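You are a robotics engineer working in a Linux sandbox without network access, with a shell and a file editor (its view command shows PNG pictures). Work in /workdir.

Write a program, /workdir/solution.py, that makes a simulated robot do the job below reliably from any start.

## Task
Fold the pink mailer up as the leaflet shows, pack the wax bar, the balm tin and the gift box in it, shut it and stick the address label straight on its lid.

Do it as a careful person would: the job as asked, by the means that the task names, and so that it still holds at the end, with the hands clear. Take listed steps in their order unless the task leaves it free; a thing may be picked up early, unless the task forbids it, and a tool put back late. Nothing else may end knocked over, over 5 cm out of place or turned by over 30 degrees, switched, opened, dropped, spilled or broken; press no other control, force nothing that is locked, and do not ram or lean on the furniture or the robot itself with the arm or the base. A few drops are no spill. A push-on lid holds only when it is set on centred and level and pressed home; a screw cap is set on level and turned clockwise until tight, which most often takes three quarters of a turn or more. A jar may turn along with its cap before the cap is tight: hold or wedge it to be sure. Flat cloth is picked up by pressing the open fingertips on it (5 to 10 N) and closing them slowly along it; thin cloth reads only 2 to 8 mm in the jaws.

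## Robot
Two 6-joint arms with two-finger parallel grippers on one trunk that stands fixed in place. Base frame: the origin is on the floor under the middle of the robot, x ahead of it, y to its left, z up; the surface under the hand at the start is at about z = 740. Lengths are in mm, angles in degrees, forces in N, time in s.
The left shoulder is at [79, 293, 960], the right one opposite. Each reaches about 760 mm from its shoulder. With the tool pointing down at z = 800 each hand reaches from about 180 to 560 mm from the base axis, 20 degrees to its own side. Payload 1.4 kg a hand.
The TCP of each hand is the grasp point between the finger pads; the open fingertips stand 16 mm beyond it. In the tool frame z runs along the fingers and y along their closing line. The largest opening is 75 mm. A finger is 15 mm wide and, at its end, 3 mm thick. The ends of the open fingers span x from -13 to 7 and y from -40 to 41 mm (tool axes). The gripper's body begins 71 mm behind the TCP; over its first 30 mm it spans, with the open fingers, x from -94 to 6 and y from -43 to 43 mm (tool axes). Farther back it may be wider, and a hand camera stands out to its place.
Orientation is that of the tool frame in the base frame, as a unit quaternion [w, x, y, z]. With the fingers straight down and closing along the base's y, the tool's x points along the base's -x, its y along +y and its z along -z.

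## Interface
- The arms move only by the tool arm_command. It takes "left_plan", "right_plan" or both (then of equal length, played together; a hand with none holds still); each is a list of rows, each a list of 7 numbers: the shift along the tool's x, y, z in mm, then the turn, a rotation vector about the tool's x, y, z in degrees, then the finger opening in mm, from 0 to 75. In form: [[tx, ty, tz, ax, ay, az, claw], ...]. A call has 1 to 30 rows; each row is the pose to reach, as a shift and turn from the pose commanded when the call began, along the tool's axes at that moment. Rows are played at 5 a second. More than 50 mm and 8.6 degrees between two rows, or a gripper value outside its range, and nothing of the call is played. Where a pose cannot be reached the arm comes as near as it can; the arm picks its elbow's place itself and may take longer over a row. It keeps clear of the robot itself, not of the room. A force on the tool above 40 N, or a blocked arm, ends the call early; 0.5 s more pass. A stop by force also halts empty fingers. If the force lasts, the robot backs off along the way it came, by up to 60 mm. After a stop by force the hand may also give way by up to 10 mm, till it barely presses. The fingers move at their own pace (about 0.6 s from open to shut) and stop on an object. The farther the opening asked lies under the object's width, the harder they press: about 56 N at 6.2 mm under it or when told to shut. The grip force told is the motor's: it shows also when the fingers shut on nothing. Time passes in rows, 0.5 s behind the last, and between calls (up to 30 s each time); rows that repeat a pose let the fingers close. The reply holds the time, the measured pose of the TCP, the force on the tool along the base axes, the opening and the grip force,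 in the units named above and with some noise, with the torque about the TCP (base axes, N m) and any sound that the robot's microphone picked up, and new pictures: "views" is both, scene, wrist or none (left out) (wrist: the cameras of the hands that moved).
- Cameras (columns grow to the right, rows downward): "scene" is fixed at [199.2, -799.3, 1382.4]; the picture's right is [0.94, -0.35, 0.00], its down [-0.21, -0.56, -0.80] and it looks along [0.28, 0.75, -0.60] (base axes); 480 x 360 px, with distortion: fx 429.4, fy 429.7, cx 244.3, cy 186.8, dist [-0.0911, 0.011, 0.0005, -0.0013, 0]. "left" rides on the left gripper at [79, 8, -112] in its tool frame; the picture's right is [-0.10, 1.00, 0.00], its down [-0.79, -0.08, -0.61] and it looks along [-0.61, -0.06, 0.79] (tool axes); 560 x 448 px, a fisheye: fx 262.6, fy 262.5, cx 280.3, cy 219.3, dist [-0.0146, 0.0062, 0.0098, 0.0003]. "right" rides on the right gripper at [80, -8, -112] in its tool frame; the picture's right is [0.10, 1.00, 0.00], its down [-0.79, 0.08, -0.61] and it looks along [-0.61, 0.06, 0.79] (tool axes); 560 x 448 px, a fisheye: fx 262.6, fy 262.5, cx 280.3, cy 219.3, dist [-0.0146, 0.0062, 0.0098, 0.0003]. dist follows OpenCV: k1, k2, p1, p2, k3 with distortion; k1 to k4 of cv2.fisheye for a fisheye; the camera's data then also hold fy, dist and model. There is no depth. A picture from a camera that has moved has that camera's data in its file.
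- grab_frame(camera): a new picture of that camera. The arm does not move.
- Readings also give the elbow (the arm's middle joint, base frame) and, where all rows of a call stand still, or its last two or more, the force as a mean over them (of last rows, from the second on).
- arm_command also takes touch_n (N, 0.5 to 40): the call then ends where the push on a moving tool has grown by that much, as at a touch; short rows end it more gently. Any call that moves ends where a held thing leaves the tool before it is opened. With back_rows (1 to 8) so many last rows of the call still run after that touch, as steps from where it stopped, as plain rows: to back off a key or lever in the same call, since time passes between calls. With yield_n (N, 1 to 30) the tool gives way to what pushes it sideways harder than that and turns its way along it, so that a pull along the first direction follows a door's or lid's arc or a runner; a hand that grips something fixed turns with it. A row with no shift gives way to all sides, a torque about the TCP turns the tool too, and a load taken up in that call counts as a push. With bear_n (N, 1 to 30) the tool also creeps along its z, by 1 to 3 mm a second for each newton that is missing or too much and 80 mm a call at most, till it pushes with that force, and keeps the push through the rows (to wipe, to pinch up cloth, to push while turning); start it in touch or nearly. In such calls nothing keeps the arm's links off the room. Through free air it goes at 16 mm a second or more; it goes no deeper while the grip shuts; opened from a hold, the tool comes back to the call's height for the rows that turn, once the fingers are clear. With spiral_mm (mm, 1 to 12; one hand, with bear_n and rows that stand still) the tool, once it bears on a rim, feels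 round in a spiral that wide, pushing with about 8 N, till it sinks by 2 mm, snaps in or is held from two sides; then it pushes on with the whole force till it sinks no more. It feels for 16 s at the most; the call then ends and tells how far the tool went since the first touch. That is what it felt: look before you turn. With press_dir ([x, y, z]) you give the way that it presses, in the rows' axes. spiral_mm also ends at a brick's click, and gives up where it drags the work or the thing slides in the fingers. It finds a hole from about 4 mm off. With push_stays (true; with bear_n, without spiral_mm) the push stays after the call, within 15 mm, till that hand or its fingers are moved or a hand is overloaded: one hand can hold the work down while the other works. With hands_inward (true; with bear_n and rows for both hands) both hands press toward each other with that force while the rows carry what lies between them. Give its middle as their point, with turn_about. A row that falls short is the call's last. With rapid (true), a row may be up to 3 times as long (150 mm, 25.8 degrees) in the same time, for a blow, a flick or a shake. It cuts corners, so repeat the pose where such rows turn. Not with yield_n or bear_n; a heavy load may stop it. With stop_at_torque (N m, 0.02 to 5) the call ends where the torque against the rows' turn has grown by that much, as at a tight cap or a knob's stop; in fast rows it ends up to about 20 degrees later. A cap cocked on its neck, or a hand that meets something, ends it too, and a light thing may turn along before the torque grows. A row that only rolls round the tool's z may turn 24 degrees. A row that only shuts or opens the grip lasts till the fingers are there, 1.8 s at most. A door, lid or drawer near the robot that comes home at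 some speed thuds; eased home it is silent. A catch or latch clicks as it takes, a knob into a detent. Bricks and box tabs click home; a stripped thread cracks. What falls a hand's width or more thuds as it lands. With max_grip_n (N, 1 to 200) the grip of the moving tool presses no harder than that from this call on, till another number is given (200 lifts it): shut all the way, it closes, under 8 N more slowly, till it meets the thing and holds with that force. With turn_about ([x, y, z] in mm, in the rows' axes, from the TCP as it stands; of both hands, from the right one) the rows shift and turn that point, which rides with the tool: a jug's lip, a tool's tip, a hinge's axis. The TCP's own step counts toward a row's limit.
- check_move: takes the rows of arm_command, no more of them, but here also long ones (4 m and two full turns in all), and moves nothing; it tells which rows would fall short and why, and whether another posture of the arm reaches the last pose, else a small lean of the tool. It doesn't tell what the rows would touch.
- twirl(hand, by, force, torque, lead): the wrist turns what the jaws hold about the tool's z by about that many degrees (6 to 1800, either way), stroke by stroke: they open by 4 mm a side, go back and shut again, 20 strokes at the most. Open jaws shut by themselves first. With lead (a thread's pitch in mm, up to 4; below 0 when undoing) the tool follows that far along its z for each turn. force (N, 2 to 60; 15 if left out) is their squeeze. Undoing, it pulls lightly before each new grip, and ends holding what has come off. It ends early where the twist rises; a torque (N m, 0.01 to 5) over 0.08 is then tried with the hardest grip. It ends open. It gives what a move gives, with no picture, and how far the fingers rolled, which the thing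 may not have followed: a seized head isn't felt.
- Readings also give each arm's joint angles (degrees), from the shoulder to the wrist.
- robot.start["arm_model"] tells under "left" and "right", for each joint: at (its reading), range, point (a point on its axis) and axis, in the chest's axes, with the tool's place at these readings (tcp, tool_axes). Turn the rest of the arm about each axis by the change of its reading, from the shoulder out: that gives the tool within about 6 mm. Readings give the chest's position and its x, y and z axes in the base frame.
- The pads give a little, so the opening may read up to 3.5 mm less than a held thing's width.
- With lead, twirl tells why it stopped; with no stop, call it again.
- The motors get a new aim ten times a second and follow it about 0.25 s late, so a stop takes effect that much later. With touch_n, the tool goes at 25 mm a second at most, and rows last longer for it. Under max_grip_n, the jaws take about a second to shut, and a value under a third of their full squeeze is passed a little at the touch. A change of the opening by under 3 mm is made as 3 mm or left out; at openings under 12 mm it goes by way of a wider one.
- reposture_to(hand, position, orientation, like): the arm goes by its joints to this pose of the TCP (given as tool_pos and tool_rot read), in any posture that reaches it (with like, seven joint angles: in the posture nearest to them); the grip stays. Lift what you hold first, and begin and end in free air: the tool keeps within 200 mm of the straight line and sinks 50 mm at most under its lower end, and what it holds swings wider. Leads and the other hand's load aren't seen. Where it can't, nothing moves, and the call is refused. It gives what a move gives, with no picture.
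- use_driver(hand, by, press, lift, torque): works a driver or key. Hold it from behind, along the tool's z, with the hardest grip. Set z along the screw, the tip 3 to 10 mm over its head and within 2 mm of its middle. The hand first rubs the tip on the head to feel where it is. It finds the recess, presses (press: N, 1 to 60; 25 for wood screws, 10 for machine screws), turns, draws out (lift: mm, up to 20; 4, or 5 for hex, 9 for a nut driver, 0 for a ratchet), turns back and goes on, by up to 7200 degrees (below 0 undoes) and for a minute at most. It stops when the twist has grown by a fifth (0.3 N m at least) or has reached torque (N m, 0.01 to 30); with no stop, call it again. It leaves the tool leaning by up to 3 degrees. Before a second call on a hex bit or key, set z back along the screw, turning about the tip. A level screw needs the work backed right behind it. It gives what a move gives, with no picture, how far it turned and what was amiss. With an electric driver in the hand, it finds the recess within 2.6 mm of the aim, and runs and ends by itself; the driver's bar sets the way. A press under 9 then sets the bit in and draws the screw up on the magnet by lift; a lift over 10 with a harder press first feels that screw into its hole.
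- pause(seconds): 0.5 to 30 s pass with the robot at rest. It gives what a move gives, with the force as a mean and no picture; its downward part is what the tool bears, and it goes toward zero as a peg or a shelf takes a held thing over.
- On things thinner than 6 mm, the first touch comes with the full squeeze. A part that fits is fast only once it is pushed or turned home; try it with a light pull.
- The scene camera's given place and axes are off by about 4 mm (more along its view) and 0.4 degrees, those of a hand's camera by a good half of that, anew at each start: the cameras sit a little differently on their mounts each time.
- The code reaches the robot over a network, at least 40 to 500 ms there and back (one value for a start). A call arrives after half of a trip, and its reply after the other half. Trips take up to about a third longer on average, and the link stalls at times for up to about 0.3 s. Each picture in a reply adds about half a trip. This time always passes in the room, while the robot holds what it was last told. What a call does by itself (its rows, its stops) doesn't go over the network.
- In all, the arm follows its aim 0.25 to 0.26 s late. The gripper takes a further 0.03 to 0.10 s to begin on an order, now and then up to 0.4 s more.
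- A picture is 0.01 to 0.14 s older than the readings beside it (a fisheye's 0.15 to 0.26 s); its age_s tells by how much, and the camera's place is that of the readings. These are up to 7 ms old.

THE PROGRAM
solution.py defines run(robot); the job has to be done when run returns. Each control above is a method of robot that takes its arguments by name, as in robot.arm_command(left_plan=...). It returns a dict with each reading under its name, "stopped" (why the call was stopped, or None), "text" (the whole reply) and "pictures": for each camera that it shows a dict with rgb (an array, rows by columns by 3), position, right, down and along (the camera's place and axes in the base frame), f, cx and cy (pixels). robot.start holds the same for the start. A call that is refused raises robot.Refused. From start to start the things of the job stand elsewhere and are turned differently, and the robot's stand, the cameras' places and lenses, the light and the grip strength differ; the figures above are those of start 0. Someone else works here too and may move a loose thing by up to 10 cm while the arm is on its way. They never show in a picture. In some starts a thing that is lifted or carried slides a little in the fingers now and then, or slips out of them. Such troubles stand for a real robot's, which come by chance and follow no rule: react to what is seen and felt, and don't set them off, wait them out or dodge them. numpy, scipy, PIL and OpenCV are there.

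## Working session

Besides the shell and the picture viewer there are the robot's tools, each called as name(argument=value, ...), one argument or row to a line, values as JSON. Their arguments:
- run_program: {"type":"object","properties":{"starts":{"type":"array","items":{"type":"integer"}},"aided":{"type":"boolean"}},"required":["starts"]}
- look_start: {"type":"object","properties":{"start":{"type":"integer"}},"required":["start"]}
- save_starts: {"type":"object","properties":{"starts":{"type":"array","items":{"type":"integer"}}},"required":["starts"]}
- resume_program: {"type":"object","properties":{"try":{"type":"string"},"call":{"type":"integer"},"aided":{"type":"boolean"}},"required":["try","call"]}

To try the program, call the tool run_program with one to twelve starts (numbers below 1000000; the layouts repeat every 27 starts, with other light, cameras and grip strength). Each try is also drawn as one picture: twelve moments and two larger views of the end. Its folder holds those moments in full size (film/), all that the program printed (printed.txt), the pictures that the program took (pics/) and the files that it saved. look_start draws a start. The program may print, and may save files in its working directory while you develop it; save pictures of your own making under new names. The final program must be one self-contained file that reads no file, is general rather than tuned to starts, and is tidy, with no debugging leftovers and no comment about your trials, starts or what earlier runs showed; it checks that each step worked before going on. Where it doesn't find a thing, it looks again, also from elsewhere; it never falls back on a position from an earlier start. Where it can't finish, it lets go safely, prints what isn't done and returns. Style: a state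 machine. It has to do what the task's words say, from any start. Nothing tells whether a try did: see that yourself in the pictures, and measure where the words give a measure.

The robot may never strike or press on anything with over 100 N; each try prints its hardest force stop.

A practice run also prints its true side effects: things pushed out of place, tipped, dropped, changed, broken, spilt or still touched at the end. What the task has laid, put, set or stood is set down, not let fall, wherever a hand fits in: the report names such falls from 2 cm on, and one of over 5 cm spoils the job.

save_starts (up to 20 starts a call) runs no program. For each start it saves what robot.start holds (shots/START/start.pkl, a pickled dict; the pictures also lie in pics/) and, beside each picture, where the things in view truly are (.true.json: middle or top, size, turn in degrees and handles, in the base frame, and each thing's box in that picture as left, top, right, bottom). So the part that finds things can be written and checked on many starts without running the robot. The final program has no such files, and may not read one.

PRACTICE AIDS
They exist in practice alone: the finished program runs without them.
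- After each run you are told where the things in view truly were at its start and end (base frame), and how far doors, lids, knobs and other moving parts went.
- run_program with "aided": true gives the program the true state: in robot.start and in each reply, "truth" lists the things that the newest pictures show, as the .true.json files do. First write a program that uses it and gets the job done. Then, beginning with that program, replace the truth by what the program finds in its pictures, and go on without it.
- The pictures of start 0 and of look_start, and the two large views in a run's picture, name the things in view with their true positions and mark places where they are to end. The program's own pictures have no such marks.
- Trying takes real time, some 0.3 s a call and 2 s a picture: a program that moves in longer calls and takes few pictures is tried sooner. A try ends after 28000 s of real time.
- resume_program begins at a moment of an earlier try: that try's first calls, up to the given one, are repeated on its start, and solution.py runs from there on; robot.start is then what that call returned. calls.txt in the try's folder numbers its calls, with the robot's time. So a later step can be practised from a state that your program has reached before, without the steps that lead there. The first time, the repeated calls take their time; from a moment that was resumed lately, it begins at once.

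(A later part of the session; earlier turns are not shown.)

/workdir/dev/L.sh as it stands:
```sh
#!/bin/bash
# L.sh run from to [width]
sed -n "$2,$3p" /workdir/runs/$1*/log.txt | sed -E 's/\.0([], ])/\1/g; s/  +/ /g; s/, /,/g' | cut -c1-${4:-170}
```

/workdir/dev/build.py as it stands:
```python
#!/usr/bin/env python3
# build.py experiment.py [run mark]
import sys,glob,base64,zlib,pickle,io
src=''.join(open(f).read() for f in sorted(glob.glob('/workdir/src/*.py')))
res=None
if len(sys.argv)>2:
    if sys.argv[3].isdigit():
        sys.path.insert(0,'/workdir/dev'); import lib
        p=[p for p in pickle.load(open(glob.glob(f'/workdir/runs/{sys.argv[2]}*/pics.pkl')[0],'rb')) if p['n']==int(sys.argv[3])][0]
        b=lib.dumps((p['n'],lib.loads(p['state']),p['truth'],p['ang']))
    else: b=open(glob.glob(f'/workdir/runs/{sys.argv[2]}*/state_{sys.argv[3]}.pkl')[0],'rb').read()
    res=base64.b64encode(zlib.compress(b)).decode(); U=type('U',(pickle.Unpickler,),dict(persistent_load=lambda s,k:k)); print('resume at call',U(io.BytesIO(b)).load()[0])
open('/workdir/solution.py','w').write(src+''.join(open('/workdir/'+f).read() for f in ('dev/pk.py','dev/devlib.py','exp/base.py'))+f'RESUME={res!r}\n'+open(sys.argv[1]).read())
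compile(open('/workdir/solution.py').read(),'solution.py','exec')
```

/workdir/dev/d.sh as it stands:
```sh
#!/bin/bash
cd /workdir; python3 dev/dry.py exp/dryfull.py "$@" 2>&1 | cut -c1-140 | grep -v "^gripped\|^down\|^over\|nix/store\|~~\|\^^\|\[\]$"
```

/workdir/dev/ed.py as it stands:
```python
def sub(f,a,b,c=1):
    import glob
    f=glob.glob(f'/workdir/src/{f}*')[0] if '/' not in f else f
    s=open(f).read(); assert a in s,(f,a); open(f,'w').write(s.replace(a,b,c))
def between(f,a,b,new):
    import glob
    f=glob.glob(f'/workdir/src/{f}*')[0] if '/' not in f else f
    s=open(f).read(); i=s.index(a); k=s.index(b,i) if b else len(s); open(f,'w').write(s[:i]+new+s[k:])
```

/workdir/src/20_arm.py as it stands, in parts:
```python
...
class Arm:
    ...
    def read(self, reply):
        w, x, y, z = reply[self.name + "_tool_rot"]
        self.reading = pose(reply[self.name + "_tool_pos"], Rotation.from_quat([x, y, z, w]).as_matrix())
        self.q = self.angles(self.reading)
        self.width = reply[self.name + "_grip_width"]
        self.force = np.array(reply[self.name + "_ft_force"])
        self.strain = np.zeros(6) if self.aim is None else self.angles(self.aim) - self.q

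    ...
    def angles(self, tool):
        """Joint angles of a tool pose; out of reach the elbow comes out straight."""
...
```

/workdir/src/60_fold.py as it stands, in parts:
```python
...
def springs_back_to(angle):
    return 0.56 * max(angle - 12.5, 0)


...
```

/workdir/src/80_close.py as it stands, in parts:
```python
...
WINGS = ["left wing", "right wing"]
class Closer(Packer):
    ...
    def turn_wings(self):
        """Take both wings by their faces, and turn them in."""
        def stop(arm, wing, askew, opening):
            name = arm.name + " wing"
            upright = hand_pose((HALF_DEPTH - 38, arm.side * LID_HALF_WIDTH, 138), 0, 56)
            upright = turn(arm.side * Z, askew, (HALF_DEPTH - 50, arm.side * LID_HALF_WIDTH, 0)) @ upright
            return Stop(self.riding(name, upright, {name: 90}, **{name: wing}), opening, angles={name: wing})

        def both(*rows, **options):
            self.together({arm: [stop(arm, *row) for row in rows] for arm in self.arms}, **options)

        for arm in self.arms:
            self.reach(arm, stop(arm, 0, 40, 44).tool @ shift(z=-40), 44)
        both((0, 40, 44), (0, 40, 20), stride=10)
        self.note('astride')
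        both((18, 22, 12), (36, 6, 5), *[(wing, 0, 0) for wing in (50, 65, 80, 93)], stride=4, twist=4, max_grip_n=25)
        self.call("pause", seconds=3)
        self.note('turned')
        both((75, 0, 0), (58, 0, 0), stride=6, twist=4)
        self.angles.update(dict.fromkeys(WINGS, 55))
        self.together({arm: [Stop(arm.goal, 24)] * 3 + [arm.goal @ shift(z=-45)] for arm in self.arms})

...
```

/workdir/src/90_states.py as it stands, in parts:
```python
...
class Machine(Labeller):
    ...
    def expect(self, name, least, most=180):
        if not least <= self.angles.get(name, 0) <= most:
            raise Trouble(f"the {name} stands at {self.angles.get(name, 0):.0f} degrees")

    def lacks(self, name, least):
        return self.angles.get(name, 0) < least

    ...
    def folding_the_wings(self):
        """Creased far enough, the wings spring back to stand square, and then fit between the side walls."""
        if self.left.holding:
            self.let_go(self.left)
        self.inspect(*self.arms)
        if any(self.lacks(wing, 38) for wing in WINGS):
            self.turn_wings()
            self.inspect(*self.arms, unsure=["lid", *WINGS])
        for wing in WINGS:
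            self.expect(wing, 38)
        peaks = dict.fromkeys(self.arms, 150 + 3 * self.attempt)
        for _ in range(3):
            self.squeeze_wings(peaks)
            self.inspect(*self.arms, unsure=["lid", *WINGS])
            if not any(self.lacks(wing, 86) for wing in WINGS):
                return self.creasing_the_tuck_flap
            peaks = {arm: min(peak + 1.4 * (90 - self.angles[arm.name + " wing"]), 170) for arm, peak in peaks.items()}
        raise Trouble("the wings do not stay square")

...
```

```bash
cd /workdir && sed -i '4a HEEL = np.array([6.0, 0.0, 15.2])       # and that on its straight side' src/60_fold.py && cat exp/from.py && python3 dev/build.py exp/from.py 077 creasing_the_tuck_flap && cat src/40_motion.py
```

```text
def experiment(j):
    first=getattr(j,FIRST); j.__class__=type('J',(Job,),dict(finding_the_mailer=lambda s:first))
    j.work()
FIRST='folding_the_wings'
resume at call 365

# ---------------------------------------------------------------- moving

class Trouble(Exception):
    """A step did not go as it should."""


class NoRoom(Trouble):
    """There is no clear way for a hand."""


class Slipped(Trouble):
    """What the hand carried has left it."""


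class Stop:
    """A place on a hand's way: its pose, its opening and the force that its fingertips exert."""

    def __init__(self, tool, opening=None, push=(0, 0, 0), angles=None):
        self.tool, self.opening, self.push, self.angles = tool, opening, push, angles or {}


def between(first, last, part):
    """The pose part of the way along the fingertips' straight line."""
    return first @ pose(TIP) @ nudge(difference(first @ pose(TIP), last @ pose(TIP)) * part) @ pose(-TIP)


def eased(run):
    """The rows after the first of a run (rows by arms by values), slowed down toward its end."""
    sizes = np.abs(np.diff(run[..., :6], axis=0) / [1, 1, 1, 2, 2, 2]).max((1, 2)) + 1e-3
    left, rows = np.r_[np.cumsum(sizes[::-1])[::-1], 0], np.arange(len(run))
    marks = [float(rows[-1])]
    while marks[-1] > 1e-6:
        way = np.interp(marks[-1], rows, left)
        marks.append(max(marks[-1] - 1, np.interp(-(way + 0.15 + np.sqrt(1.2 * way)), -left, rows)))
    return np.apply_along_axis(lambda values: np.interp(marks[-2::-1], rows, values), 0, run)


class Hands:
    """Moves both arms to true poses and takes pictures."""

    def __init__(self, robot):
        self.robot = robot
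        self.left, self.right = self.arms = [Arm(name, robot.start) for name in ("left", "right")]
        self.reply = robot.start
        self.clicks = 0
        self.touched = set()    # the folds that the fingers have worked on since the last look

    def call(self, control, **arguments):
        self.reply = getattr(self.robot, control)(**arguments)
        for arm in self.arms:
            arm.read(self.reply)
        self.clicks += sum(line.count("click") for line in self.reply["text"].splitlines() if line.startswith("heard"))
        return self.reply

    def look(self, arm):
        view = View(self.robot.grab_frame(camera=arm.name)["pictures"][arm.name])
        view.arm, view.q, view.slack, view.opening = arm, arm.q, arm.slack, arm.width
        view.told_mount = inverse(arm.reading) @ view.pose
        view.pose = view.reckoned = arm.tool @ arm.true_mount
        return view

    def set_aim(self, arm, aim):
        """Give the motors an aim outright, or the nearest that they accept; after this it is known exactly."""
        for part in (0, 0.15, 0.3, 0.6, 1):
            arm.aim = between(aim, arm.reading, part)
            x, y, z, w = Rotation.from_matrix(arm.aim[:3, :3]).as_quat().tolist()
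            with suppress(self.robot.Refused):
                return self.call("reposture_to", hand=arm.name, position=arm.aim[:3, 3].tolist(),
                                 orientation=[w, x, y, z], like=np.insert(arm.angles(arm.aim), 2, 0).tolist())
        raise Trouble(f"the {arm.name} arm takes no aim")

    def reposture(self, arm, tool):
        arm.wanted, arm.sense, arm.push = arm.motor_angles(tool), np.zeros(6), np.zeros(3)
        self.set_aim(arm, arm.chain(arm.wanted)[0])

    def drive(self, plans, openings=None, pushes=None, **options):
        """Play runs of motor angles, openings and forces, five a second."""
        openings = {arm: np.atleast_1d(run) for arm, run in (openings or {}).items()}
        pushes = {arm: np.atleast_2d(run) for arm, run in (pushes or {}).items()}
        count = max(len(run) for runs in (plans, openings, pushes) for run in runs.values())

        def padded(run):
            return np.asarray(run, float)[np.minimum(np.arange(count), len(run) - 1)]

        tracks = {}
        for arm in {**plans, **openings, **pushes}:
            q = np.clip(padded(plans.get(arm, [arm.wanted])), arm.limits[:, 0] + 3, arm.limits[:, 1] - 3)
            tracks[arm] = ([arm.aim, *arm.aims(q, padded(pushes.get(arm, [arm.push])))],
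                           padded(openings.get(arm, [arm.opening])))
        rows = []
        for i in range(count):
            sixes = {arm: difference(aims[i], aims[i + 1]) for arm, (aims, _) in tracks.items()}
            size = max(max(np.linalg.norm(s[:3]) / 48, np.linalg.norm(s[3:]) / 8, 1e-6) for s in sixes.values())
            rows += [{arm: (aims[i] @ nudge(sixes[arm] * part), widths[i]) for arm, (aims, widths) in tracks.items()}
                     for part in steps(0, 1, 1 / size)]
        while rows:
            turns = [max(np.linalg.norm(difference(arm.aim, row[arm][0])[3:]) for arm in row) for row in rows[:30]]
            count = np.sum(np.maximum.accumulate(turns) < 160)
            part, rows = rows[:count], rows[count:]
            arguments = {arm.name + "_plan": [[*difference(arm.aim, row[arm][0]).tolist(), float(row[arm][1])]
                                              for row in part] for arm in tracks}
            for arm in tracks:
                arm.aim, arm.opening = part[-1][arm]
            reply = self.call("arm_command", **arguments, **options)
            short = [float(way) for way in re.findall(r"short by ([\d.]+) mm", reply["text"])]
            why = reply["stopped"] or ("out of reach" if sum(short) > 25 else "")
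            slipped = "left the tool" in why
            for arm in self.arms:
                if why and arm not in tracks:       # a stop takes the aim from both arms
                    self.set_aim(arm, arm.aim)
            if slipped and not any(arm.held for arm in tracks):      # a fold gave way between the fingers
                done = int(re.search(r"\d+", why + " 30").group())
                for arm in tracks:
                    self.set_aim(arm, part[:done][-1][arm][0])
                rows = part[min(done, len(part) - 1):] + rows
            elif why:
                for arm in tracks:
                    self.reposture(arm, arm.tool)
                raise (Slipped if slipped else Trouble)(f"the arm was stopped: {why}")
            elif short:
                for arm in tracks:
                    self.set_aim(arm, arm.aim)

    def play(self, runs, **options):
        """Play rows of motor angles, opening and force for each arm, with a gentle end."""
        rows = eased(np.stack([[np.r_[arm.wanted, arm.opening, arm.push], *run] for arm, run in runs.items()], 1))
        self.drive(*[{arm: rows[:, i, part] for i, arm in enumerate(runs)} for part in (slice(6), 6, slice(7, 10))],
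                   **options)

    def together(self, ways, stride=20.0, twist=5.0, **options):
        """Take hands along straight lines through their stops, in step with each other."""
        runs = {arm: [] for arm in ways}
        last = {arm: (arm.goal, np.r_[arm.opening, arm.push]) for arm in ways}
        for stops in zip(*ways.values()):
            stops = [stop if isinstance(stop, Stop) else Stop(stop) for stop in stops]
            sixes = [difference(last[arm][0] @ pose(TIP), stop.tool @ pose(TIP)) for arm, stop in zip(ways, stops)]
            size = max(max(np.linalg.norm(six[:3]) / stride, np.linalg.norm(six[3:]) / twist, 1) for six in sixes)
            for arm, stop in zip(ways, stops):
                self.touched.update(stop.angles)
                tool, rest = last[arm]
                last[arm] = stop.tool, np.r_[rest[0] if stop.opening is None else stop.opening, stop.push]
                parts = steps(0, 1, 1 / size)
                angles = arm.motor_angles(np.array([between(tool, stop.tool, part) for part in parts]))
                runs[arm] += list(np.c_[angles, rest + np.outer(parts, last[arm][1] - rest)])
        self.play(runs, **options)

    def move(self, arm, *stops, **options):
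        self.together({arm: stops}, **options)

    def swing(self, targets, openings=None):
        """Take hands to poses through free air, by the joints."""
        changes = {arm: arm.motor_angles(tool) - arm.wanted for arm, tool in targets.items()}
        size = np.abs(np.array([*changes.values()]) / [4, 4, 5, 6, 6, 7]).max() + 1e-6
        self.play({arm: [np.r_[arm.wanted + change * part, (openings or {}).get(arm, arm.opening), 0, 0, 0]
                         for part in steps(0, 1, 1 / size)] for arm, change in changes.items()})
        for arm, change in changes.items():
            arm.learn_friction(np.abs(change) > 4)

    def press(self, arm, force):
        """Build up a force on what the fingertips touch."""
        self.drive({}, pushes={arm: np.linspace(arm.push, force, 4)[1:]})

    def insist(self, arms, direction, most, tolerance=2.0):
        """Push harder along a direction until the fingertips have got there; gives what is still missing."""
        for attempt in range(6):
            missing = {arm: (apply(arm.goal, TIP) - apply(arm.tool, TIP)) @ direction for arm in arms}
            more = {arm: min(way / (direction @ arm.compliance() @ direction), most - arm.push @ direction, 3)
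                    for arm, way in missing.items() if way > tolerance}
            if max(more.values(), default=0) < 0.2 or attempt == 5:
                return max(missing.values())
            self.drive({}, pushes={arm: arm.push + np.outer(steps(0, force, 1), direction) for arm, force in more.items()})

    def steer(self, ways, **options):
        """Take hands from stop to stop, and make up by force for what their fingertips fall short."""
        extra = {arm: np.zeros(3) for arm in ways}
        for stops in zip(*ways.values()):
            self.together({arm: [Stop(stop.tool, stop.opening, stop.push + extra[arm], stop.angles)]
                           for arm, stop in zip(ways, stops)}, stride=3, **options)
            self.note(('steer', *[arm.push.round(1).tolist() for arm in ways]))
            for arm in ways:
                extra[arm] += 0.7 * np.linalg.solve(arm.compliance(), apply(arm.goal, TIP) - apply(arm.tool, TIP))
                extra[arm] *= min(1, 4 / (np.linalg.norm(extra[arm]) + 1e-9))

    def grip(self, arm, opening, **options):
        self.drive({}, {arm: [opening] * 2}, **options)
```

resume_program(
  try="077_start0",
  call=365,
  aided=true,
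)

```text
start 0: the program ran to its end; ended at 897 s after 17 calls; force stops 0; side effects: none; picture: runs/078_start0/film.png
truly, at the start (base frame, mm): pink mailer middle [362.0, -96.0, 741.0], turned -73.0 degrees; wax bar middle [435.0, 245.0, 753.0], turned -79.0 degrees; pink mailer inside top [366.0, -95.0, 743.0], turned -73.0 degrees; balm tin middle [350.0, 224.0, 753.0], turned -68.0 degrees; gift box middle [521.0, 266.0, 753.0], turned -72.0 degrees; address label middle [431.0, -420.0, 815.0], turned -54.0 degrees; pink mailer left inner wall middle [303.0, 92.0, 741.0], turned to 0.0 degrees (shut 90.0, open 0.0); order tray middle [435.0, 245.0, 744.0], turned -76.0 degrees; pink mailer left wall top middle [313.0, 58.0, 741.0], turned to 0.0 degrees (shut 90.0, open 0.0); pink mailer front wall middle [277.0, -123.0, 741.0], turned to 0.0 degrees (shut 90.0, open 0.0); pink mailer left back ear middle [411.0, 40.0, 741.0], turned to 0.0 degrees (shut 90.0, open 0.0); pink mailer left outer wall middle [324.0, 24.0, 741.0], turned to -0.0 degrees (shut 90.0, open 0.0); pink mailer right front ear middle [313.0, -232.0, 741.0], turned to -0.0 degrees (shut 90.0, open 0.0); pink mailer right outer wall middle [400.0, -216.0, 741.0], turned to -0.0 degrees (shut 90.0, open 0.0); pink mailer left lid wing middle [499.0, 58.0, 741.0], turned to 0.0 degrees (shut 90.0, open 0.0); pink mailer right wall top middle [410.0, -251.0, 741.0], turned to 0.0 degrees (shut 90.0, open 0.0)
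truly, at the end (base frame, mm): pink mailer middle [433.0, -4.0, 741.0], turned -89.0 degrees; wax bar middle [424.0, -2.0, 752.0], turned 0.0 degrees; pink mailer inside top [437.0, -4.0, 743.0], turned -89.0 degrees; balm tin middle [429.0, 47.0, 752.0], turned -137.0 degrees; gift box middle [428.0, -51.0, 752.0], turned -180.0 degrees; address label middle [431.0, -420.0, 815.0], turned -54.0 degrees; pink mailer left lid wing middle [498.0, 95.0, 864.0], turned to 48.2 degrees (shut 90.0, open 0.0); pink mailer right lid wing middle [502.0, -99.0, 864.0], turned to 51.7 degrees (shut 90.0, open 0.0); pink mailer tuck flap middle [555.0, -1.0, 929.0], turned to -0.0 degrees (shut 90.0, open 0.0); pink mailer lid middle [516.0, -2.0, 855.0], turned to -27.6 degrees (shut 90.0, open 0.0); pink mailer right wall top middle [435.0, -94.0, 807.0], turned to 89.6 degrees (shut 90.0, open 0.0); pink mailer left wall top middle [431.0, 86.0, 807.0], turned to 88.7 degrees (shut 90.0, open 0.0); pink mailer right inner wall middle [435.0, -90.0, 775.0], turned to 89.8 degrees (shut 90.0, open 0.0); pink mailer right outer wall middle [435.0, -98.0, 774.0], turned to 89.6 degrees (shut 90.0, open 0.0); pink mailer left inner wall middle [431.0, 82.0, 775.0], turned to 90.7 degrees (shut 90.0, open 0.0); pink mailer left outer wall middle [431.0, 89.0, 774.0], turned to 89.6 degrees (shut 90.0, open 0.0)
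truly, parts that move: pink mailer left inner wall turns from 90 (shut) to 0 (open) degrees: 0 at the start, 0 to 90.7 on the way, 90.7 at the end; pink mailer left wall top turns from 90 (shut) to 0 (open) degrees: 0 at the start, 0 to 88.7 on the way, 88.7 at the end; pink mailer front wall turns from 90 (shut) to 0 (open) degrees: 0 at the start, 0 to 89.4 on the way, 89.4 at the end; pink mailer left back ear turns from 90 (shut) to 0 (open) degrees: 0 at the start, 0 to 89.5 on the way, 89.5 at the end; pink mailer left outer wall turns from 90 (shut) to 0 (open) degrees: -0 at the start, -0 to 89.6 on the way, 89.6 at the end; pink mailer right front ear turns from 90 (shut) to 0 (open) degrees: -0 at the start, -0 to 89.5 on the way, 89.5 at the end; pink mailer right outer wall turns from 90 (shut) to 0 (open) degrees: -0 at the start, -0 to 89.6 on the way, 89.6 at the end; pink mailer left lid wing turns from 90 (shut) to 0 (open) degrees: 0 at the start, -1.9 to 88.7 on the way, 48.2 at the end
```

```bash
cd /workdir && dev/L.sh 078 1 200 220
```

```text
== mark folding_the_wings 365 t 861.5
[368] seen (418,-4,0) [-1.9 0.5 -0.2] sh0.98 front=90 back=90 lid=-31/-29 LFE=90 LBE=90 LO=90/90 LT=90/89 LI=90/91 RFE=90 RBE=90 RO=90/90 RT=90/90 RI=90/90
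[371] astride [427,-4,742] 0 0 back=89.2 lid=-32 LO=90 LT=89 LI=91 RO=90 RT=90 RI=90 | l (100,123,122) (0,0,-3) F(-1,0,1) w20 r (99,-121,120) (-1,1,-4) F(0,0,1) w20
 ! 372 stops so far: 1
 ! 372 stopped in row 25 (left hand): the arm was blocked (arm near the other arm); the commanded pose is now the measured one
 ! 373 stops so far: 1
 ! 374 stops so far: 1
!! Trouble while folding the wings: the arm was stopped: stopped in row 25 (left hand): the arm was blocked (arm near the other arm); the commanded pose is now the measured one.
!! Not done: folding the wings,and the steps after it.
 ! 375 stops so far: 1
 ! 376 stops so far: 1
 ! 377 stops so far: 1
 ! 378 stops so far: 1
 ! 379 stops so far: 1
 ! 380 stops so far: 1
 ! 381 stops so far: 1
 ! 382 stops so far: 1
== mark None 382 t 897.1
== mark end 382 t 897.1
real 66.56 cpu 2.53 pics 2
```

View /workdir/runs/078_start0/film.png

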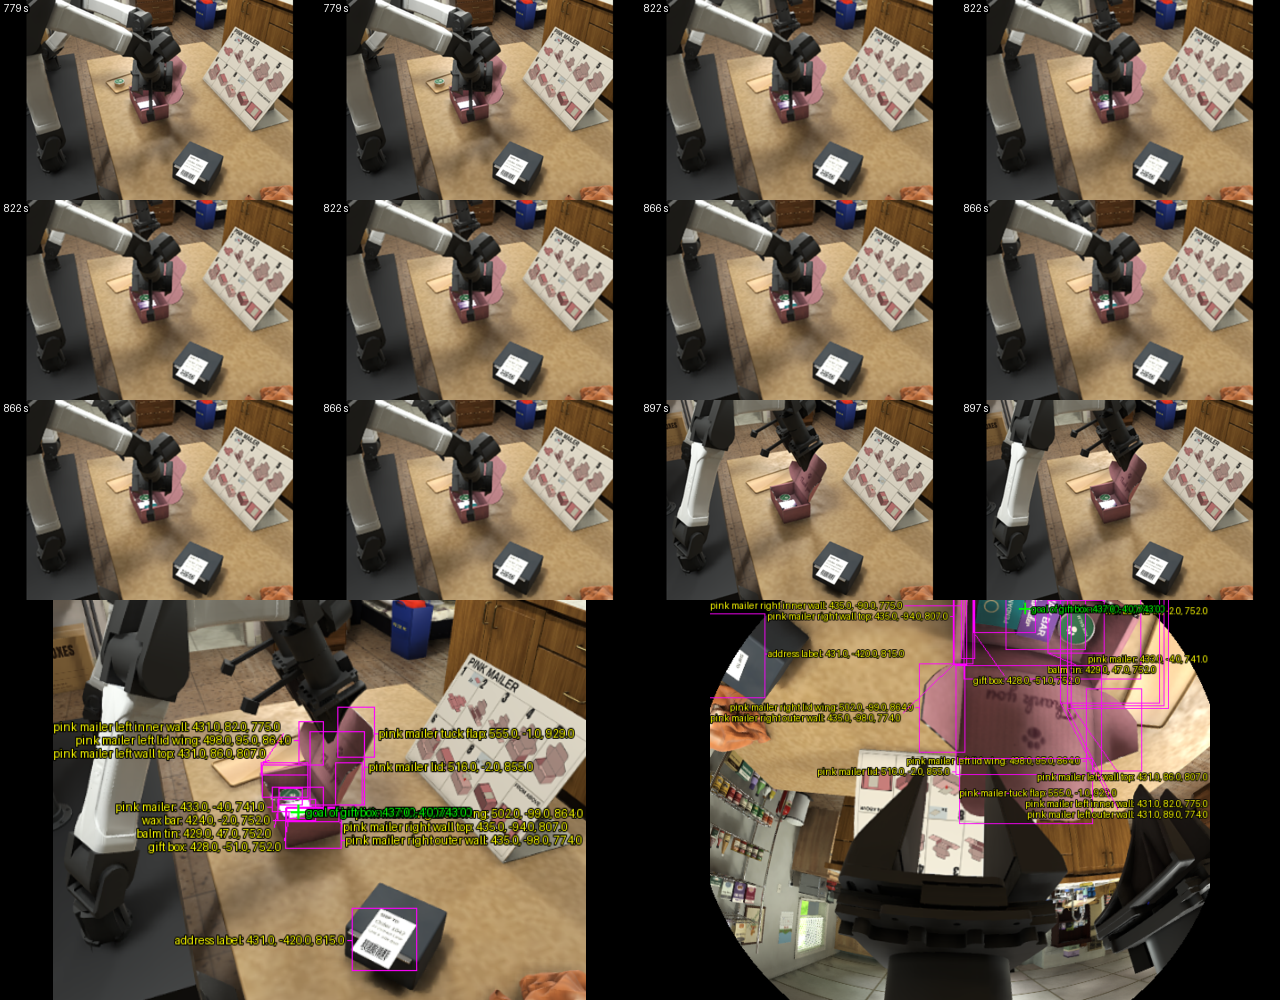

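```bash
cd /workdir && cat src/45_plan.py && grep -n "def hand_pose" -A14 src/*.py && grep -n "def arm_solids" -B30 -A22 src/35_room.py
```

```text
class Careful(Hands):
    """Chooses among ways by how clear they keep of the room, the mailer and the other arm."""

    AMPLE = 12.0

    def __init__(self, robot):
        super().__init__(robot)
        self.box = None         # the mailer's frame
        self.angles = {}        # its folds
        self.things = {}        # placed solids of what else is on the table

    def other(self, arm):
        return self.left if arm is self.right else self.right

    def leeway(self, arm, stops, beat=-np.inf):
        """The least room (mm) at any of the stops; the search ends once it is down to `beat`."""
        other, least = self.other(arm), self.AMPLE
        for margin in arm.margin([stop.tool for stop in stops]):
            least = min(least, 3 * (margin - 3))
        partner = arm_solids(other, other.goal, other.opening)
        opening, angles = arm.opening, dict(self.angles)
        for stop in stops:
            if least <= beat:
                break
            opening = opening if stop.opening is None else stop.opening
            angles.update(stop.angles)
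            solids, boards = arm_solids(arm, stop.tool, opening), mailer_solids(self.box, angles)
            fingers = {name: solids.pop(name) for name in list(solids) if name.startswith(("tip", "finger"))}
            standing = {name: board for name, board in boards.items()
                        if name not in stop.angles and apply(board[1], board[0].middle)[2] > TABLE_Z + 5}
            least = gap({**solids, **fingers}, {**partner, **PLATFORM}, least + 8)[0] - 8
            least = gap(solids, {**boards, **TABLE, **self.things}, least)[0]
            least = gap(fingers, {**standing, **self.things}, least - 6)[0] + 6
        return least

    def roomiest(self, arm, way, *choices, least=-5.0):
        """The choices, preferred ones first, for which way(*choice) leaves the most room."""
        best, most = None, -np.inf
        for choice in itertools.product(*choices):
            room = self.leeway(arm, way(*choice), most + 1)
            if room > most + 1:
                best, most = choice, room
        if most < least:
            raise NoRoom(f"there is no room for the {arm.name} hand")
        return best

    def reach(self, arm, tool, opening=None):
        """Bring a free hand to a pose, by a detour where the direct way is tight."""
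        opening = arm.opening if opening is None else opening

        def corners(rise, back, out):
            aside = shift(-back, arm.side * out, rise)
            return [self.reachable(arm, aside @ end) for end in (arm.goal, tool) if rise or back or out] + [tool]

        def way(*detour):
            qs = [arm.wanted, *arm.motor_angles(np.array(corners(*detour)))]
            return [Stop(arm.true_pose(a + (b - a) * part), opening) for a, b in zip(qs, qs[1:])
                    for part in steps(0, 1, 1 / (np.abs((b - a) / [4, 5, 6, 8, 10, 15]).max() + 1e-6))]

        least = min(self.leeway(arm, [Stop(arm.goal, opening)]), 0) - 5
        for corner in corners(*self.roomiest(arm, way, (0, 60, 130), (0, 60), (0, 80), least=least)):
            self.swing({arm: corner}, {arm: opening})

    def reachable(self, arm, tool, about=TIP, margin=8.0):
        """The pose, with the fingers swung away from the shoulder as far as the reach asks."""
        point = apply(tool, about)
        axis = unit(np.cross(point - arm.base, Z))
        options = np.array([turn(axis, angle, point) @ tool for angle in range(0, 60, 2)])
        return options[np.argmax(np.minimum(arm.margin(options), margin) - 0.3 * np.arange(len(options)))]

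src/20_arm.py:8:def hand_pose(point, yaw=0.0, pitch=0.0, lean=0.0, at=TIP):
src/20_arm.py-9-    """Tool pose that puts the tool point `at` on `point`.
src/20_arm.py-10-
src/20_arm.py-11-    At zero angles the fingers point down and the camera looks along +x.
src/20_arm.py-12-    pitch swings the fingers ahead, lean swings them to the left.
src/20_arm.py-13-    """
src/20_arm.py-14-    return (pose(point) @ turn(Z, yaw) @ turn(X, lean) @ turn(Y, -pitch)
src/20_arm.py-15-            @ DOWN @ pose(-np.asarray(at, float)))
src/20_arm.py-16-
src/20_arm.py-17-
src/20_arm.py-18-class Arm:
src/20_arm.py-19-    """Kinematics of an arm, and how its true pose differs from the read one."""
src/20_arm.py-20-
src/20_arm.py-21-    contact = TIP       # where the hand bears on things
src/20_arm.py-22-    JOINTS = [0, 1, 3, 4, 5, 6]
46-    return best
47-
48-
49-def _finger(side, *sections):
50-    return Solid([(x, side * y, z) for z, far, thick in sections for x in (far, 7) for y in (0, thick)], 4.0)
51-
52-
53-FINGER_ENDS = {side: _finger(side, (15.5, -6, 2.6), (-13, -30, 7.6)) for side in SIDES}
54-FINGER_ROOTS = {side: _finger(side, (-13, -30, 7.6), (-41, -60, 19.5), (-53, -75, 24.6), (-68, -75, 24.6))
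55-                for side in SIDES}
56-HAND_BODY = {
57-    "knuckles": block((-92, -70), (-43, 43), (-68, -52)),
58-    "plate": block((-94, 10), (-43, 43), (-85, -68)),
59-    "motor": rod((-44, 0, -85), (-44, 0, -195), 30),
60-    "camera": Solid([(x, y, z) for x, low, high, half in [(-20, -135, -115, 10), (70, -135, -100, 20), (97, -135, -108, 20)]
61-                     for y in (-half, half) for z in (low, high)], 8.0),
62-}
63-WRIST_LINK = rod((0, 0, -105), (0, 0, 0), 32)
64-WRIST_MOTOR = rod((0, 0, 0), (0, 0, 88), 30)
65-FOREARM = rod((0, 0, -252), (0, 0, 0), 30)
66-PLATFORM = {"platform": (block((-100, 158), (-420, 420), (795, 852), 20.0), pose())}
67-TABLE = {"table": (block((-500, 1500), (-1500, 1500), (0, TABLE_Z), 5000.0), pose())}
68-BOARDS = {name: Solid(np.vstack([panel[3] - CARD / 2 * Z, panel[3] + CARD / 2 * Z])) for name, panel in PANELS.items()}
69-
70-
71-def pointing(at, direction):
72-    across = unit(np.cross(direction, (0.01, 0.02, 1)))
73-    return pose(at, np.transpose([across, np.cross(unit(direction), across), unit(direction)]))
74-
75-
76:def arm_solids(arm, tool, opening):
77-    solids = {name: (solid, tool) for name, solid in HAND_BODY.items()}
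78-    solids["camera"] = HAND_BODY["camera"], tool @ shift(y=8 * arm.side)
79-    for side in SIDES:
80-        finger = tool @ shift(y=side * opening / 2)
81-        solids[f"tip {side}"], solids[f"finger {side}"] = (FINGER_ENDS[side], finger), (FINGER_ROOTS[side], finger)
82-    solids.update({name: (solid, tool @ at) for name, (solid, at) in arm.held.items()})
83-    _, elbow, bend, wrist = arm.chain(arm.angles(tool))[1]
84-    solids["wrist"] = WRIST_LINK, pointing(wrist, wrist - bend)
85-    solids["wrist motor"] = WRIST_MOTOR, pointing(wrist, np.cross(wrist - bend, np.cross(Z, wrist - arm.base)))
86-    solids["forearm"] = FOREARM, pointing(bend, bend - elbow)
87-    return solids
88-
89-
90-def mailer_solids(frame, angles):
91-    return {name: (BOARDS[name], at) for name, at in panel_poses(frame, angles).items()}
92-
```

```bash
cd /workdir && python3 - <<'E'
exec(open('dev/ed.py').read())
sub('80','for wing in (50, 65, 80, 93)]','for wing in (50, 65, 80)]')
sub('80','''        both((75, 0, 0), (58, 0, 0), stride=6, twist=4)
        self.angles.update(dict.fromkeys(WINGS, 55))''','''        both((65, 0, 0), (50, 0, 0), stride=6, twist=4)
        self.angles.update(dict.fromkeys(WINGS, springs_back_to(80)))''')
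sub('90','any(self.lacks(wing, 38) for wing in WINGS)','any(self.lacks(wing, 33) for wing in WINGS)')
sub('90','self.expect(wing, 38)','self.expect(wing, 33)')
E
python3 dev/build.py exp/from.py 077 creasing_the_tuck_flap
```

```text
resume at call 365
```

resume_program(
  try="077_start0",
  call=365,
  aided=true,
)

```text
start 0: the program ran to its end; ended at 899 s after 14 calls; force stops 0; side effects: none; picture: runs/079_start0/film.png
truly, at the start (base frame, mm): pink mailer middle [362.0, -96.0, 741.0], turned -73.0 degrees; wax bar middle [435.0, 245.0, 753.0], turned -79.0 degrees; pink mailer inside top [366.0, -95.0, 743.0], turned -73.0 degrees; balm tin middle [350.0, 224.0, 753.0], turned -68.0 degrees; gift box middle [521.0, 266.0, 753.0], turned -72.0 degrees; address label middle [431.0, -420.0, 815.0], turned -54.0 degrees; pink mailer left inner wall middle [303.0, 92.0, 741.0], turned to 0.0 degrees (shut 90.0, open 0.0); order tray middle [435.0, 245.0, 744.0], turned -76.0 degrees; pink mailer left wall top middle [313.0, 58.0, 741.0], turned to 0.0 degrees (shut 90.0, open 0.0); pink mailer front wall middle [277.0, -123.0, 741.0], turned to 0.0 degrees (shut 90.0, open 0.0); pink mailer left back ear middle [411.0, 40.0, 741.0], turned to 0.0 degrees (shut 90.0, open 0.0); pink mailer left outer wall middle [324.0, 24.0, 741.0], turned to -0.0 degrees (shut 90.0, open 0.0); pink mailer right front ear middle [313.0, -232.0, 741.0], turned to -0.0 degrees (shut 90.0, open 0.0); pink mailer right outer wall middle [400.0, -216.0, 741.0], turned to -0.0 degrees (shut 90.0, open 0.0); pink mailer left lid wing middle [499.0, 58.0, 741.0], turned to 0.0 degrees (shut 90.0, open 0.0); pink mailer right wall top middle [410.0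, -251.0, 741.0], turned to 0.0 degrees (shut 90.0, open 0.0)
truly, at the end (base frame, mm): pink mailer middle [434.0, -5.0, 741.0], turned -90.0 degrees; wax bar middle [424.0, -6.0, 752.0], turned 0.0 degrees; balm tin middle [427.0, 43.0, 752.0], turned -136.0 degrees; gift box middle [431.0, -56.0, 761.0], turned 180.0 degrees; address label middle [431.0, -420.0, 815.0], turned -54.0 degrees; pink mailer right lid wing middle [504.0, -104.0, 863.0], turned to 44.0 degrees (shut 90.0, open 0.0); pink mailer left lid wing middle [504.0, 94.0, 862.0], turned to 43.6 degrees (shut 90.0, open 0.0); pink mailer left wall top middle [434.0, 85.0, 807.0], turned to 88.7 degrees (shut 90.0, open 0.0); pink mailer right wall top middle [433.0, -95.0, 807.0], turned to 89.6 degrees (shut 90.0, open 0.0); pink mailer left outer wall middle [434.0, 89.0, 774.0], turned to 89.6 degrees (shut 90.0, open 0.0); pink mailer right outer wall middle [433.0, -98.0, 774.0], turned to 89.6 degrees (shut 90.0, open 0.0); pink mailer left inner wall middle [434.0, 81.0, 775.0], turned to 90.7 degrees (shut 90.0, open 0.0); pink mailer right inner wall middle [433.0, -91.0, 775.0], turned to 89.8 degrees (shut 90.0, open 0.0); order tray middle [435.0, 245.0, 744.0], turned -76.0 degrees; pink mailer lid middle [518.0, -5.0, 854.0], turned to -29.6 degrees (shut 90.0, open 0.0); pink mailer front wall middle [377.0, -5.0, 774.0], turned to 89.4 degrees (shut 90.0, open 0.0)
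truly, parts that move: pink mailer left inner wall turns from 90 (shut) to 0 (open) degrees: 0 at the start, 0 to 90.7 on the way, 90.7 at the end; pink mailer left wall top turns from 90 (shut) to 0 (open) degrees: 0 at the start, 0 to 88.7 on the way, 88.7 at the end; pink mailer front wall turns from 90 (shut) to 0 (open) degrees: 0 at the start, 0 to 89.4 on the way, 89.4 at the end; pink mailer left back ear turns from 90 (shut) to 0 (open) degrees: 0 at the start, 0 to 0 on the way, 0 at the end; pink mailer left outer wall turns from 90 (shut) to 0 (open) degrees: -0 at the start, -0 to 89.6 on the way, 89.6 at the end; pink mailer right front ear turns from 90 (shut) to 0 (open) degrees: -0 at the start, -0 to 89.5 on the way, 89.5 at the end; pink mailer right outer wall turns from 90 (shut) to 0 (open) degrees: -0 at the start, -0 to 89.6 on the way, 89.6 at the end; pink mailer left lid wing turns from 90 (shut) to 0 (open) degrees: 0 at the start, -2.1 to 79.5 on the way, 43.6 at the end
```

```bash
cd /workdir && dev/L.sh 079 1 200 220
```

```text
== mark folding_the_wings 365 t 861.5
[368] seen (418,-4,0) [-1.9 0.5 -0.1] sh0.98 front=90 back=90 lid=-31/-29 LFE=90 LBE=90 LO=90/90 LT=90/89 LI=90/91 RFE=90 RBE=90 RO=90/90 RT=90/90 RI=90/90
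[371] astride [427,-4,742] 0 0 back=89.2 lid=-32 LW=-2 LO=90 LT=89 LI=91 RO=90 RT=90 RI=90 | l (99,124,120) (-1,1,-4) F(0,0,1) w20 r (98,-121,119) (-1,2,-5) F(1,-1,0) w20
[373] turned [433,-4,742] 0 0 LW=80 RW=80 | l (60,88,146) (-1,0,-1) F(-3,1,-1) w2 r (61,-89,144) (0,-1,-3) F(-1,-2,-1) w2
[379] seen (425,-5,0) [-1.5 0.6 0.2] sh0.97 LW=41/44 RW=43/44
 (60,) [(-81,'joint',3,0),(-51,'joint',6,2),(0,'knuckles','tuck',6)]
 (52,) [(-81,'joint',3,0),(-51,'joint',6,4),(-6,'knuckles','tuck',6)]
!! Trouble while folding the wings: there is no room for the left hand.
!! Not done: folding the wings,and the steps after it.
== mark None 379 t 898.4
== mark end 379 t 898.4
real 65.38 cpu 7.87 pics 4
```

```bash
cd /workdir && cat dev/dd.sh && cat dev/dry.py | head -90 && cat exp/base.py && ls dev exp
```

```text
#!/bin/bash
/workdir/dev/d.sh "$@" | grep -v "^astride" | sed -E 's/ +/ /g; s/\. /,/g; s/\.\]/]/; s/ place //' | tr -d '\n' | sed 's/=====/\n/g'
# dry.py exp.py [x y yaw]...: kinematic run with clearances
exec(open('/workdir/dev/lib.py').read())
class Aided:
    reply={}; clicks=0
    def observe(j,*a,**k): j.note('seen '+k.get('tag',''))
    def note(j,tag=''):
        w=j.worst
        if isinstance(tag,tuple) and tag[0]=='heaved': print('   heaved',round(tag[1]))
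        old=j.__dict__.setdefault('told',set()); new={(k,round(v[0]/2),*v[1:-1]):f'{k} {v[0]:.0f} '+'/'.join(map(str,v[1:])) for k,v in w.items() if v[0]<LIM[k]}
        if set(new)-old: print(f'{str(tag):16s}','; '.join(t for k,t in new.items() if k not in old))
        old|=set(new)
        j.worst={}
    def check(j,angles=(),tag=''):
        S={a:arm_solids(a,a.goal,a.opening) for a in j.arms}; M=mailer_solids(j.box,j.angles)
        def up(k,v):
            if v[0]<j.worst.get(k,(99,))[0]: j.worst[k]=(*v,tag)
        up('hands',gap(*S.values()))
        for a,s in S.items():
            n=a.name[0]; q=a.wanted; e=np.r_[np.minimum(q-a.limits[:,0],a.limits[:,1]-q),q[2]-a.crook-14]; up('joint',(e.min(),n,e.argmin()))
            up('room',(*gap({k:v for k,v in s.items() if 'tip' not in k},{**PLATFORM,**TABLE,**j.things}),n))
            up('card',(*gap({k:v for k,v in s.items() if 'tip' not in k and 'finger' not in k},M),n))
            up('finger',(*gap({k:v for k,v in s.items() if 'tip' in k or 'finger' in k},{k:v for k,v in M.items() if k not in angles and k not in j.touch.get(a,()) and v[1][2,2]<.999}),n))
    def together(j,ways,stride=20.,twist=5.,**o):
        for i,stops in enumerate(zip(*ways.values())):
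            stops=[s if isinstance(s,Stop) else Stop(s) for s in stops]; st=[(a.goal,a.opening) for a in ways]; a0=dict(j.angles); an={k:v for s in stops for k,v in s.angles.items()}
            for a,s in zip(ways,stops): j.touch[a]=list(s.angles)
            n=max(max(np.linalg.norm(d[:3])/20,np.linalg.norm(d[3:])/10,1) for (g,_),s in zip(st,stops) for d in [difference(g,s.tool)])
            for p in steps(0,1,1/n):
                for a,s,(g,w) in zip(ways,stops,st):
                    a.q=a.wanted=a.motor_angles(between(g,s.tool,p)); a.width=a.opening=w if s.opening is None else w+(s.opening-w)*p; a.push=np.array(s.push,float)
                for k,v in an.items(): j.angles[k]=a0.get(k,0)+(v-a0.get(k,0))*p
                j.check(an,f'{i}')
    def drive(j,plans,openings=None,pushes=None,**o):
        for a,w in (openings or {}).items(): a.width=a.opening=np.atleast_1d(w)[-1]
        for i in range(max([len(r) for r in plans.values()],default=0))[::-3][::-1]:
            for a,r in plans.items(): a.q=a.wanted=r[i]; j.touch[a]=()
            j.check(tag='swing')
    def roomiest(j,arm,way,*ch,**kw):
        try: b=super().roomiest(arm,way,*ch,**kw)
        except Trouble:
            for c in list(itertools.product(*ch))[:3]: print('   ',c,why(j,arm,way(*c)))
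            raise
        w=why(j,arm,way(*b)); nm=way.__qualname__.split('.')[1]
        if (w and w[0][0]<8) or (nm!='reach' and b!=tuple(c[0] for c in ch)): print('   ',nm,b,w)
        return b
    def true_at(j,name): return on_table(*{'wax bar':(500,320,-90,744),'balm tin':(410,315,0,744),'gift box':(600,325,0,744),'address label':(439,-390,-100,815)}[name])
    def look(j,a): pass
    def call(j,*a,**k): return dict(text='',stopped=None)
    def reposture(j,a,t): a.q=a.wanted=a.motor_angles(t)
def mark(j,n): j.note('mark '+n); loads(dumps({k:v for k,v in j.__dict__.items() if k in('things','wares')}))
def show(j,tag='',pic=None): j.note(tag)
Arm.learn_friction=lambda *a:None
LIM=dict(hands=15,joint=8,room=10,card=8,finger=3); VERB=0; DRY=1; log=lambda *a:'place' in a[0] and print(*a)
exec(open(sys.argv[1]).read())
lay=pickle.load(open('/workdir/dev/layouts.pkl','rb'))
def one(s):
    import io,contextlib; o=io.StringIO()
    with contextlib.redirect_stdout(o):
        print('=====',s); T=lay[s]; g=lambda n,z=740:on_table(*T[n]['centre'][:2],T[n]['yaw']+90,z)
        n,st,truth,ang=pickle.load(open('/workdir/runs/018_start13/state_cal.pkl','rb')); st=load_state(pickle.dumps(st))
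        j=Job.__new__(Job); j.__dict__.update(st); j.left,j.right=j.arms; j.box=g('pink mailer'); j.worst={}; j.touch={}; j.things={}; j.angles={}
        tray=g('order tray',744) if 'order tray' in T else on_table(j.box[0,3]+70,j.box[1,3]+340,0,744)
        j.TRUE={'stand':T['stand'],'wax bar':tray@turn(Z,90),'balm tin':tray@shift(-88),'gift box':tray@shift(88),'address label':g('address label',815)@turn(Z,-90)}
        for a in j.arms: a.strain*=0
        try: experiment(j); j.note('end')
        except Trouble as e: print('TROUBLE',e)
    return o.getvalue()
Aided.true_at=lambda j,n:j.TRUE[n]
import multiprocessing as mp
with mp.get_context('fork').Pool() as p: print(''.join(p.map(one,[int(x) for x in sys.argv[2:]] or [13])))
class Job(Aided,Machine):
    TRIES=1
    def reached(j,state):
        j.state=state and state.__name__; mark(j,str(j.state)+(str(len(j.packed)) if j.state=='packing' else ''))
    def tracked(j,fit):
        r=j.robot; seen={}; fresh=set(); an=dict(fit.angles); e=''
        for p in r.pics[-len(fit.sights):]:
            seen.update({k:t for n,t in p['truth'].items() for k in [NAMES.get(n[12:])] if k in p['fresh']}); fresh|=set(p['fresh'])
        an.update({k:r.ang[k] for k in fresh})
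        if len(seen)>2:
            B=true_box(seen,an)
            if not hasattr(j,'gauge'): j.gauge=j.box@inverse(B)
            e=difference(j.gauge@B,fit.box)[[0,1,5]]
        last=_LAST.setdefault('fit',{})
        ks=[k for k in PANELS if k in an and (abs(fit.angles.get(k,0)-an[k])>4 and k not in j.locked or abs(fit.angles.get(k,0)-last.get(k,0))>4)]; last.update({k:fit.angles.get(k,0) for k in ks})
        log(f'[{r.n}] seen',I([*fit.box[:2,3],heading(fit.box)]),e,f'sh{fit.share():.2f}',' '.join(f'{short(k)}={fit.angles.get(k,0):.0f}'+(f'/{an[k]:.0f}' if k in fresh else '') for k in ks))
    def located(j,w,at,m,share):
        t=j.robot.truth.get(w.name if w else 'address label'); e=''
        if t and hasattr(j,'gauge'): e=np.r_[apply(at,(0,0,w.size[2]/2 if w else 0))-apply(j.gauge,t['centre']),wrap(heading(at)-heading(j.gauge)-t['yaw'],90)*(not(w and w.round))],t['tilt']
        log('    at',w.name[:4] if w else 'label',I(apply(inverse(j.box),at[:3,3])),m,share,*e)
def print(*a,p=print): log('!!',*a)
dev:
L.sh
build.py
cam0.py
d.sh
dd.sh
devlib.py
dry.py
ed.py
flat0.py
kin0.py
last.sh
layouts.pkl
layouts.py
lib.py
lib0.py
mock.py
mont.py
pk.py
plot.py
t1.py
t10.py
t11.py
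t12.py
t13.py
t14.py
t15.py
t16.py
t17.py
t18.py
t19.py
t2.py
t20.py
t21.py
t22.py
t23.py
t3.py
t30.py
t31.py
t32.py
t4.py
t5.py
t6.py
t7.py
t8.py
t9.py
tr.py
tw.py
zoom.py

exp:
base.py
dryfull.py
e1.py
e10.py
e11.py
e12.py
e13.py
e14.py
e15.py
e16.py
e17.py
e18.py
e2.py
e3.py
e4.py
e5.py
e6.py
e7.py
e8.py
e9.py
from.py
full.py
scoop.py
```

```bash
cd /workdir && grep -n "lid=" runs/077_start0/log.txt | cut -c1-60 | head -3; dev/L.sh 077 1 400 200 | tail -22
```

```text
5:[332] seen (419,-5,-1) [-0.1  0.2 -0.3] sh0.97 front=90/89
8:[337] over lid=-29 LT=89 | l (0,56,34) (-3,-1,-3) F(0,0,0)
28:[376] astride [426.0, -5.0, 741.0] 0.0 0 lid=-35 tuck=12 
[391] seen (419,-5,-1) [-0.5 -0.2 -0.1] sh0.98 
[394] astride [428,-4,742] 0 0 lid=-33 | l (99,122,119) (-1,0,-4) F(-1,0,1) w20 r (99,-120,119) (-2,3,-4) F(-1,-1,1) w20
 ! 395 stopped in row 7 (left hand): the held thing left the tool; the commanded pose is now the measured one
[398] turned [433,-9,742] 3 0 back=89.4 lid=-30 LW=88 RW=92 | l (63,80,147) (1,-2,0) F(-1,2,-2) w3 r (60,-82,145) (-2,0,-2) F(-2,-2,-1) w3
[399] raised [429,-9,742] 2 0 lid=1 | l (12,78,135) (-4,-3,-2) F(1,0,3) w3 r (10,-84,127) (-7,-3,-10) F(2,0,0) w3
[406] seen (428,-6,2) [ 0.2 -0. -0. ] sh0.97 lid=-9 LW=51/50 RW=55/54
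== mark lowering_the_lid 406 t 960.8
[409] touch [435,-5,741] 2 0 back=91.1 lid=-10 LW=50 RW=54 | l (62,75,170) (0,0,1) F(-2,0,0) w72 r (61,-75,169) (0,0,0) F(-2,-1,0) w71
[410] ('steer',[-1,-2.3,-1.4],[-1.1,2.3,-1.4]) [431,-5,741] 2 0 lid=-2 LW=65 RW=65 | l (49,70,168) (-7,1,-6) F(3,2,1) w56 r (47,-69,168) (-8,0,-5) F(3,-2,1) w57
[411] ('steer',[0.8,-4,-2.1],[0.8,4,-2.2]) [429,-6,741] 2 0 tuck=50 RW=73 | l (50,70,168) (1,5,-8) F(2,4,0) w45 r (48,-69,168) (-1,-4,-8) F(2,-4,0) w46
[412] ('steer',[0.3,-3.9,-1],[0.5,4,-1.1]) [427,-6,742] 2 1 back=91.7 lid=8 | l (30,71,167) (3,5,-5) F(3,2,0) w45 r (30,-69,167) (3,-4,-5) F(2,-3,0) w44
[413] ('steer',[0.1,-4.3,0.4],[0.1,3.9,0.5]) [425,-7,743] 3 2 lid=15 RW=71 | l (11,69,167) (5,3,2) F(3,5,-1) w45 r (12,-70,166) (6,-4,2) F(1,-4,0) w44
[414] ('steer',[-0.1,-5.1,0.8],[-0.3,4.6,1]) [416,-7,743] 3 1 lid=18 RW=59 | l (0,65,166) (11,-1,14) F(3,5,1) w45 r (0,-66,166) (12,0,13) F(2,-7,1) w44
[415] ('steer',[-1,-5.5,0.3],[-1.4,4.9,0.6]) [416,-7,743] 2 1 lid=21 tuck=70 LT=95 LI=85 RT=95 RI=86 | l (-6,64,164) (21,-2,27) F(2,6,2) w45 r (-7,-65,163) (20,1,26) F(3,-6,3) w44
[416] ('steer',[-2.3,-5.8,-1.6],[-2.4,5.4,-1.4]) [415,-7,742] 2 0 back=91.1 tuck=90 | l (-7,62,160) (32,-4,42) F(-1,10,9) w45 r (-7,-63,160) (32,3,42) F(0,-10,12) w44
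[418] relaxed [414,-7,742] 2 0 tuck=116 LW=63 | l (-20,70,131) (19,1,18) F(1,2,3) w54 r (-15,-70,138) (23,-1,24) F(1,-1,5) w53
[424] seen (403,-8,2) [0.1 0.5 0.3] sh0.94 lid=6 tuck=64/67 LW=69/50 RW=63/54
!! Trouble while lowering the lid: the lid stands at 6 degrees.
!! Not done: lowering the lid,and the steps after it.
== mark None 424 t 1011.2
== mark end 424 t 1011.2
real 466.22 cpu 36.89 pics 27
```

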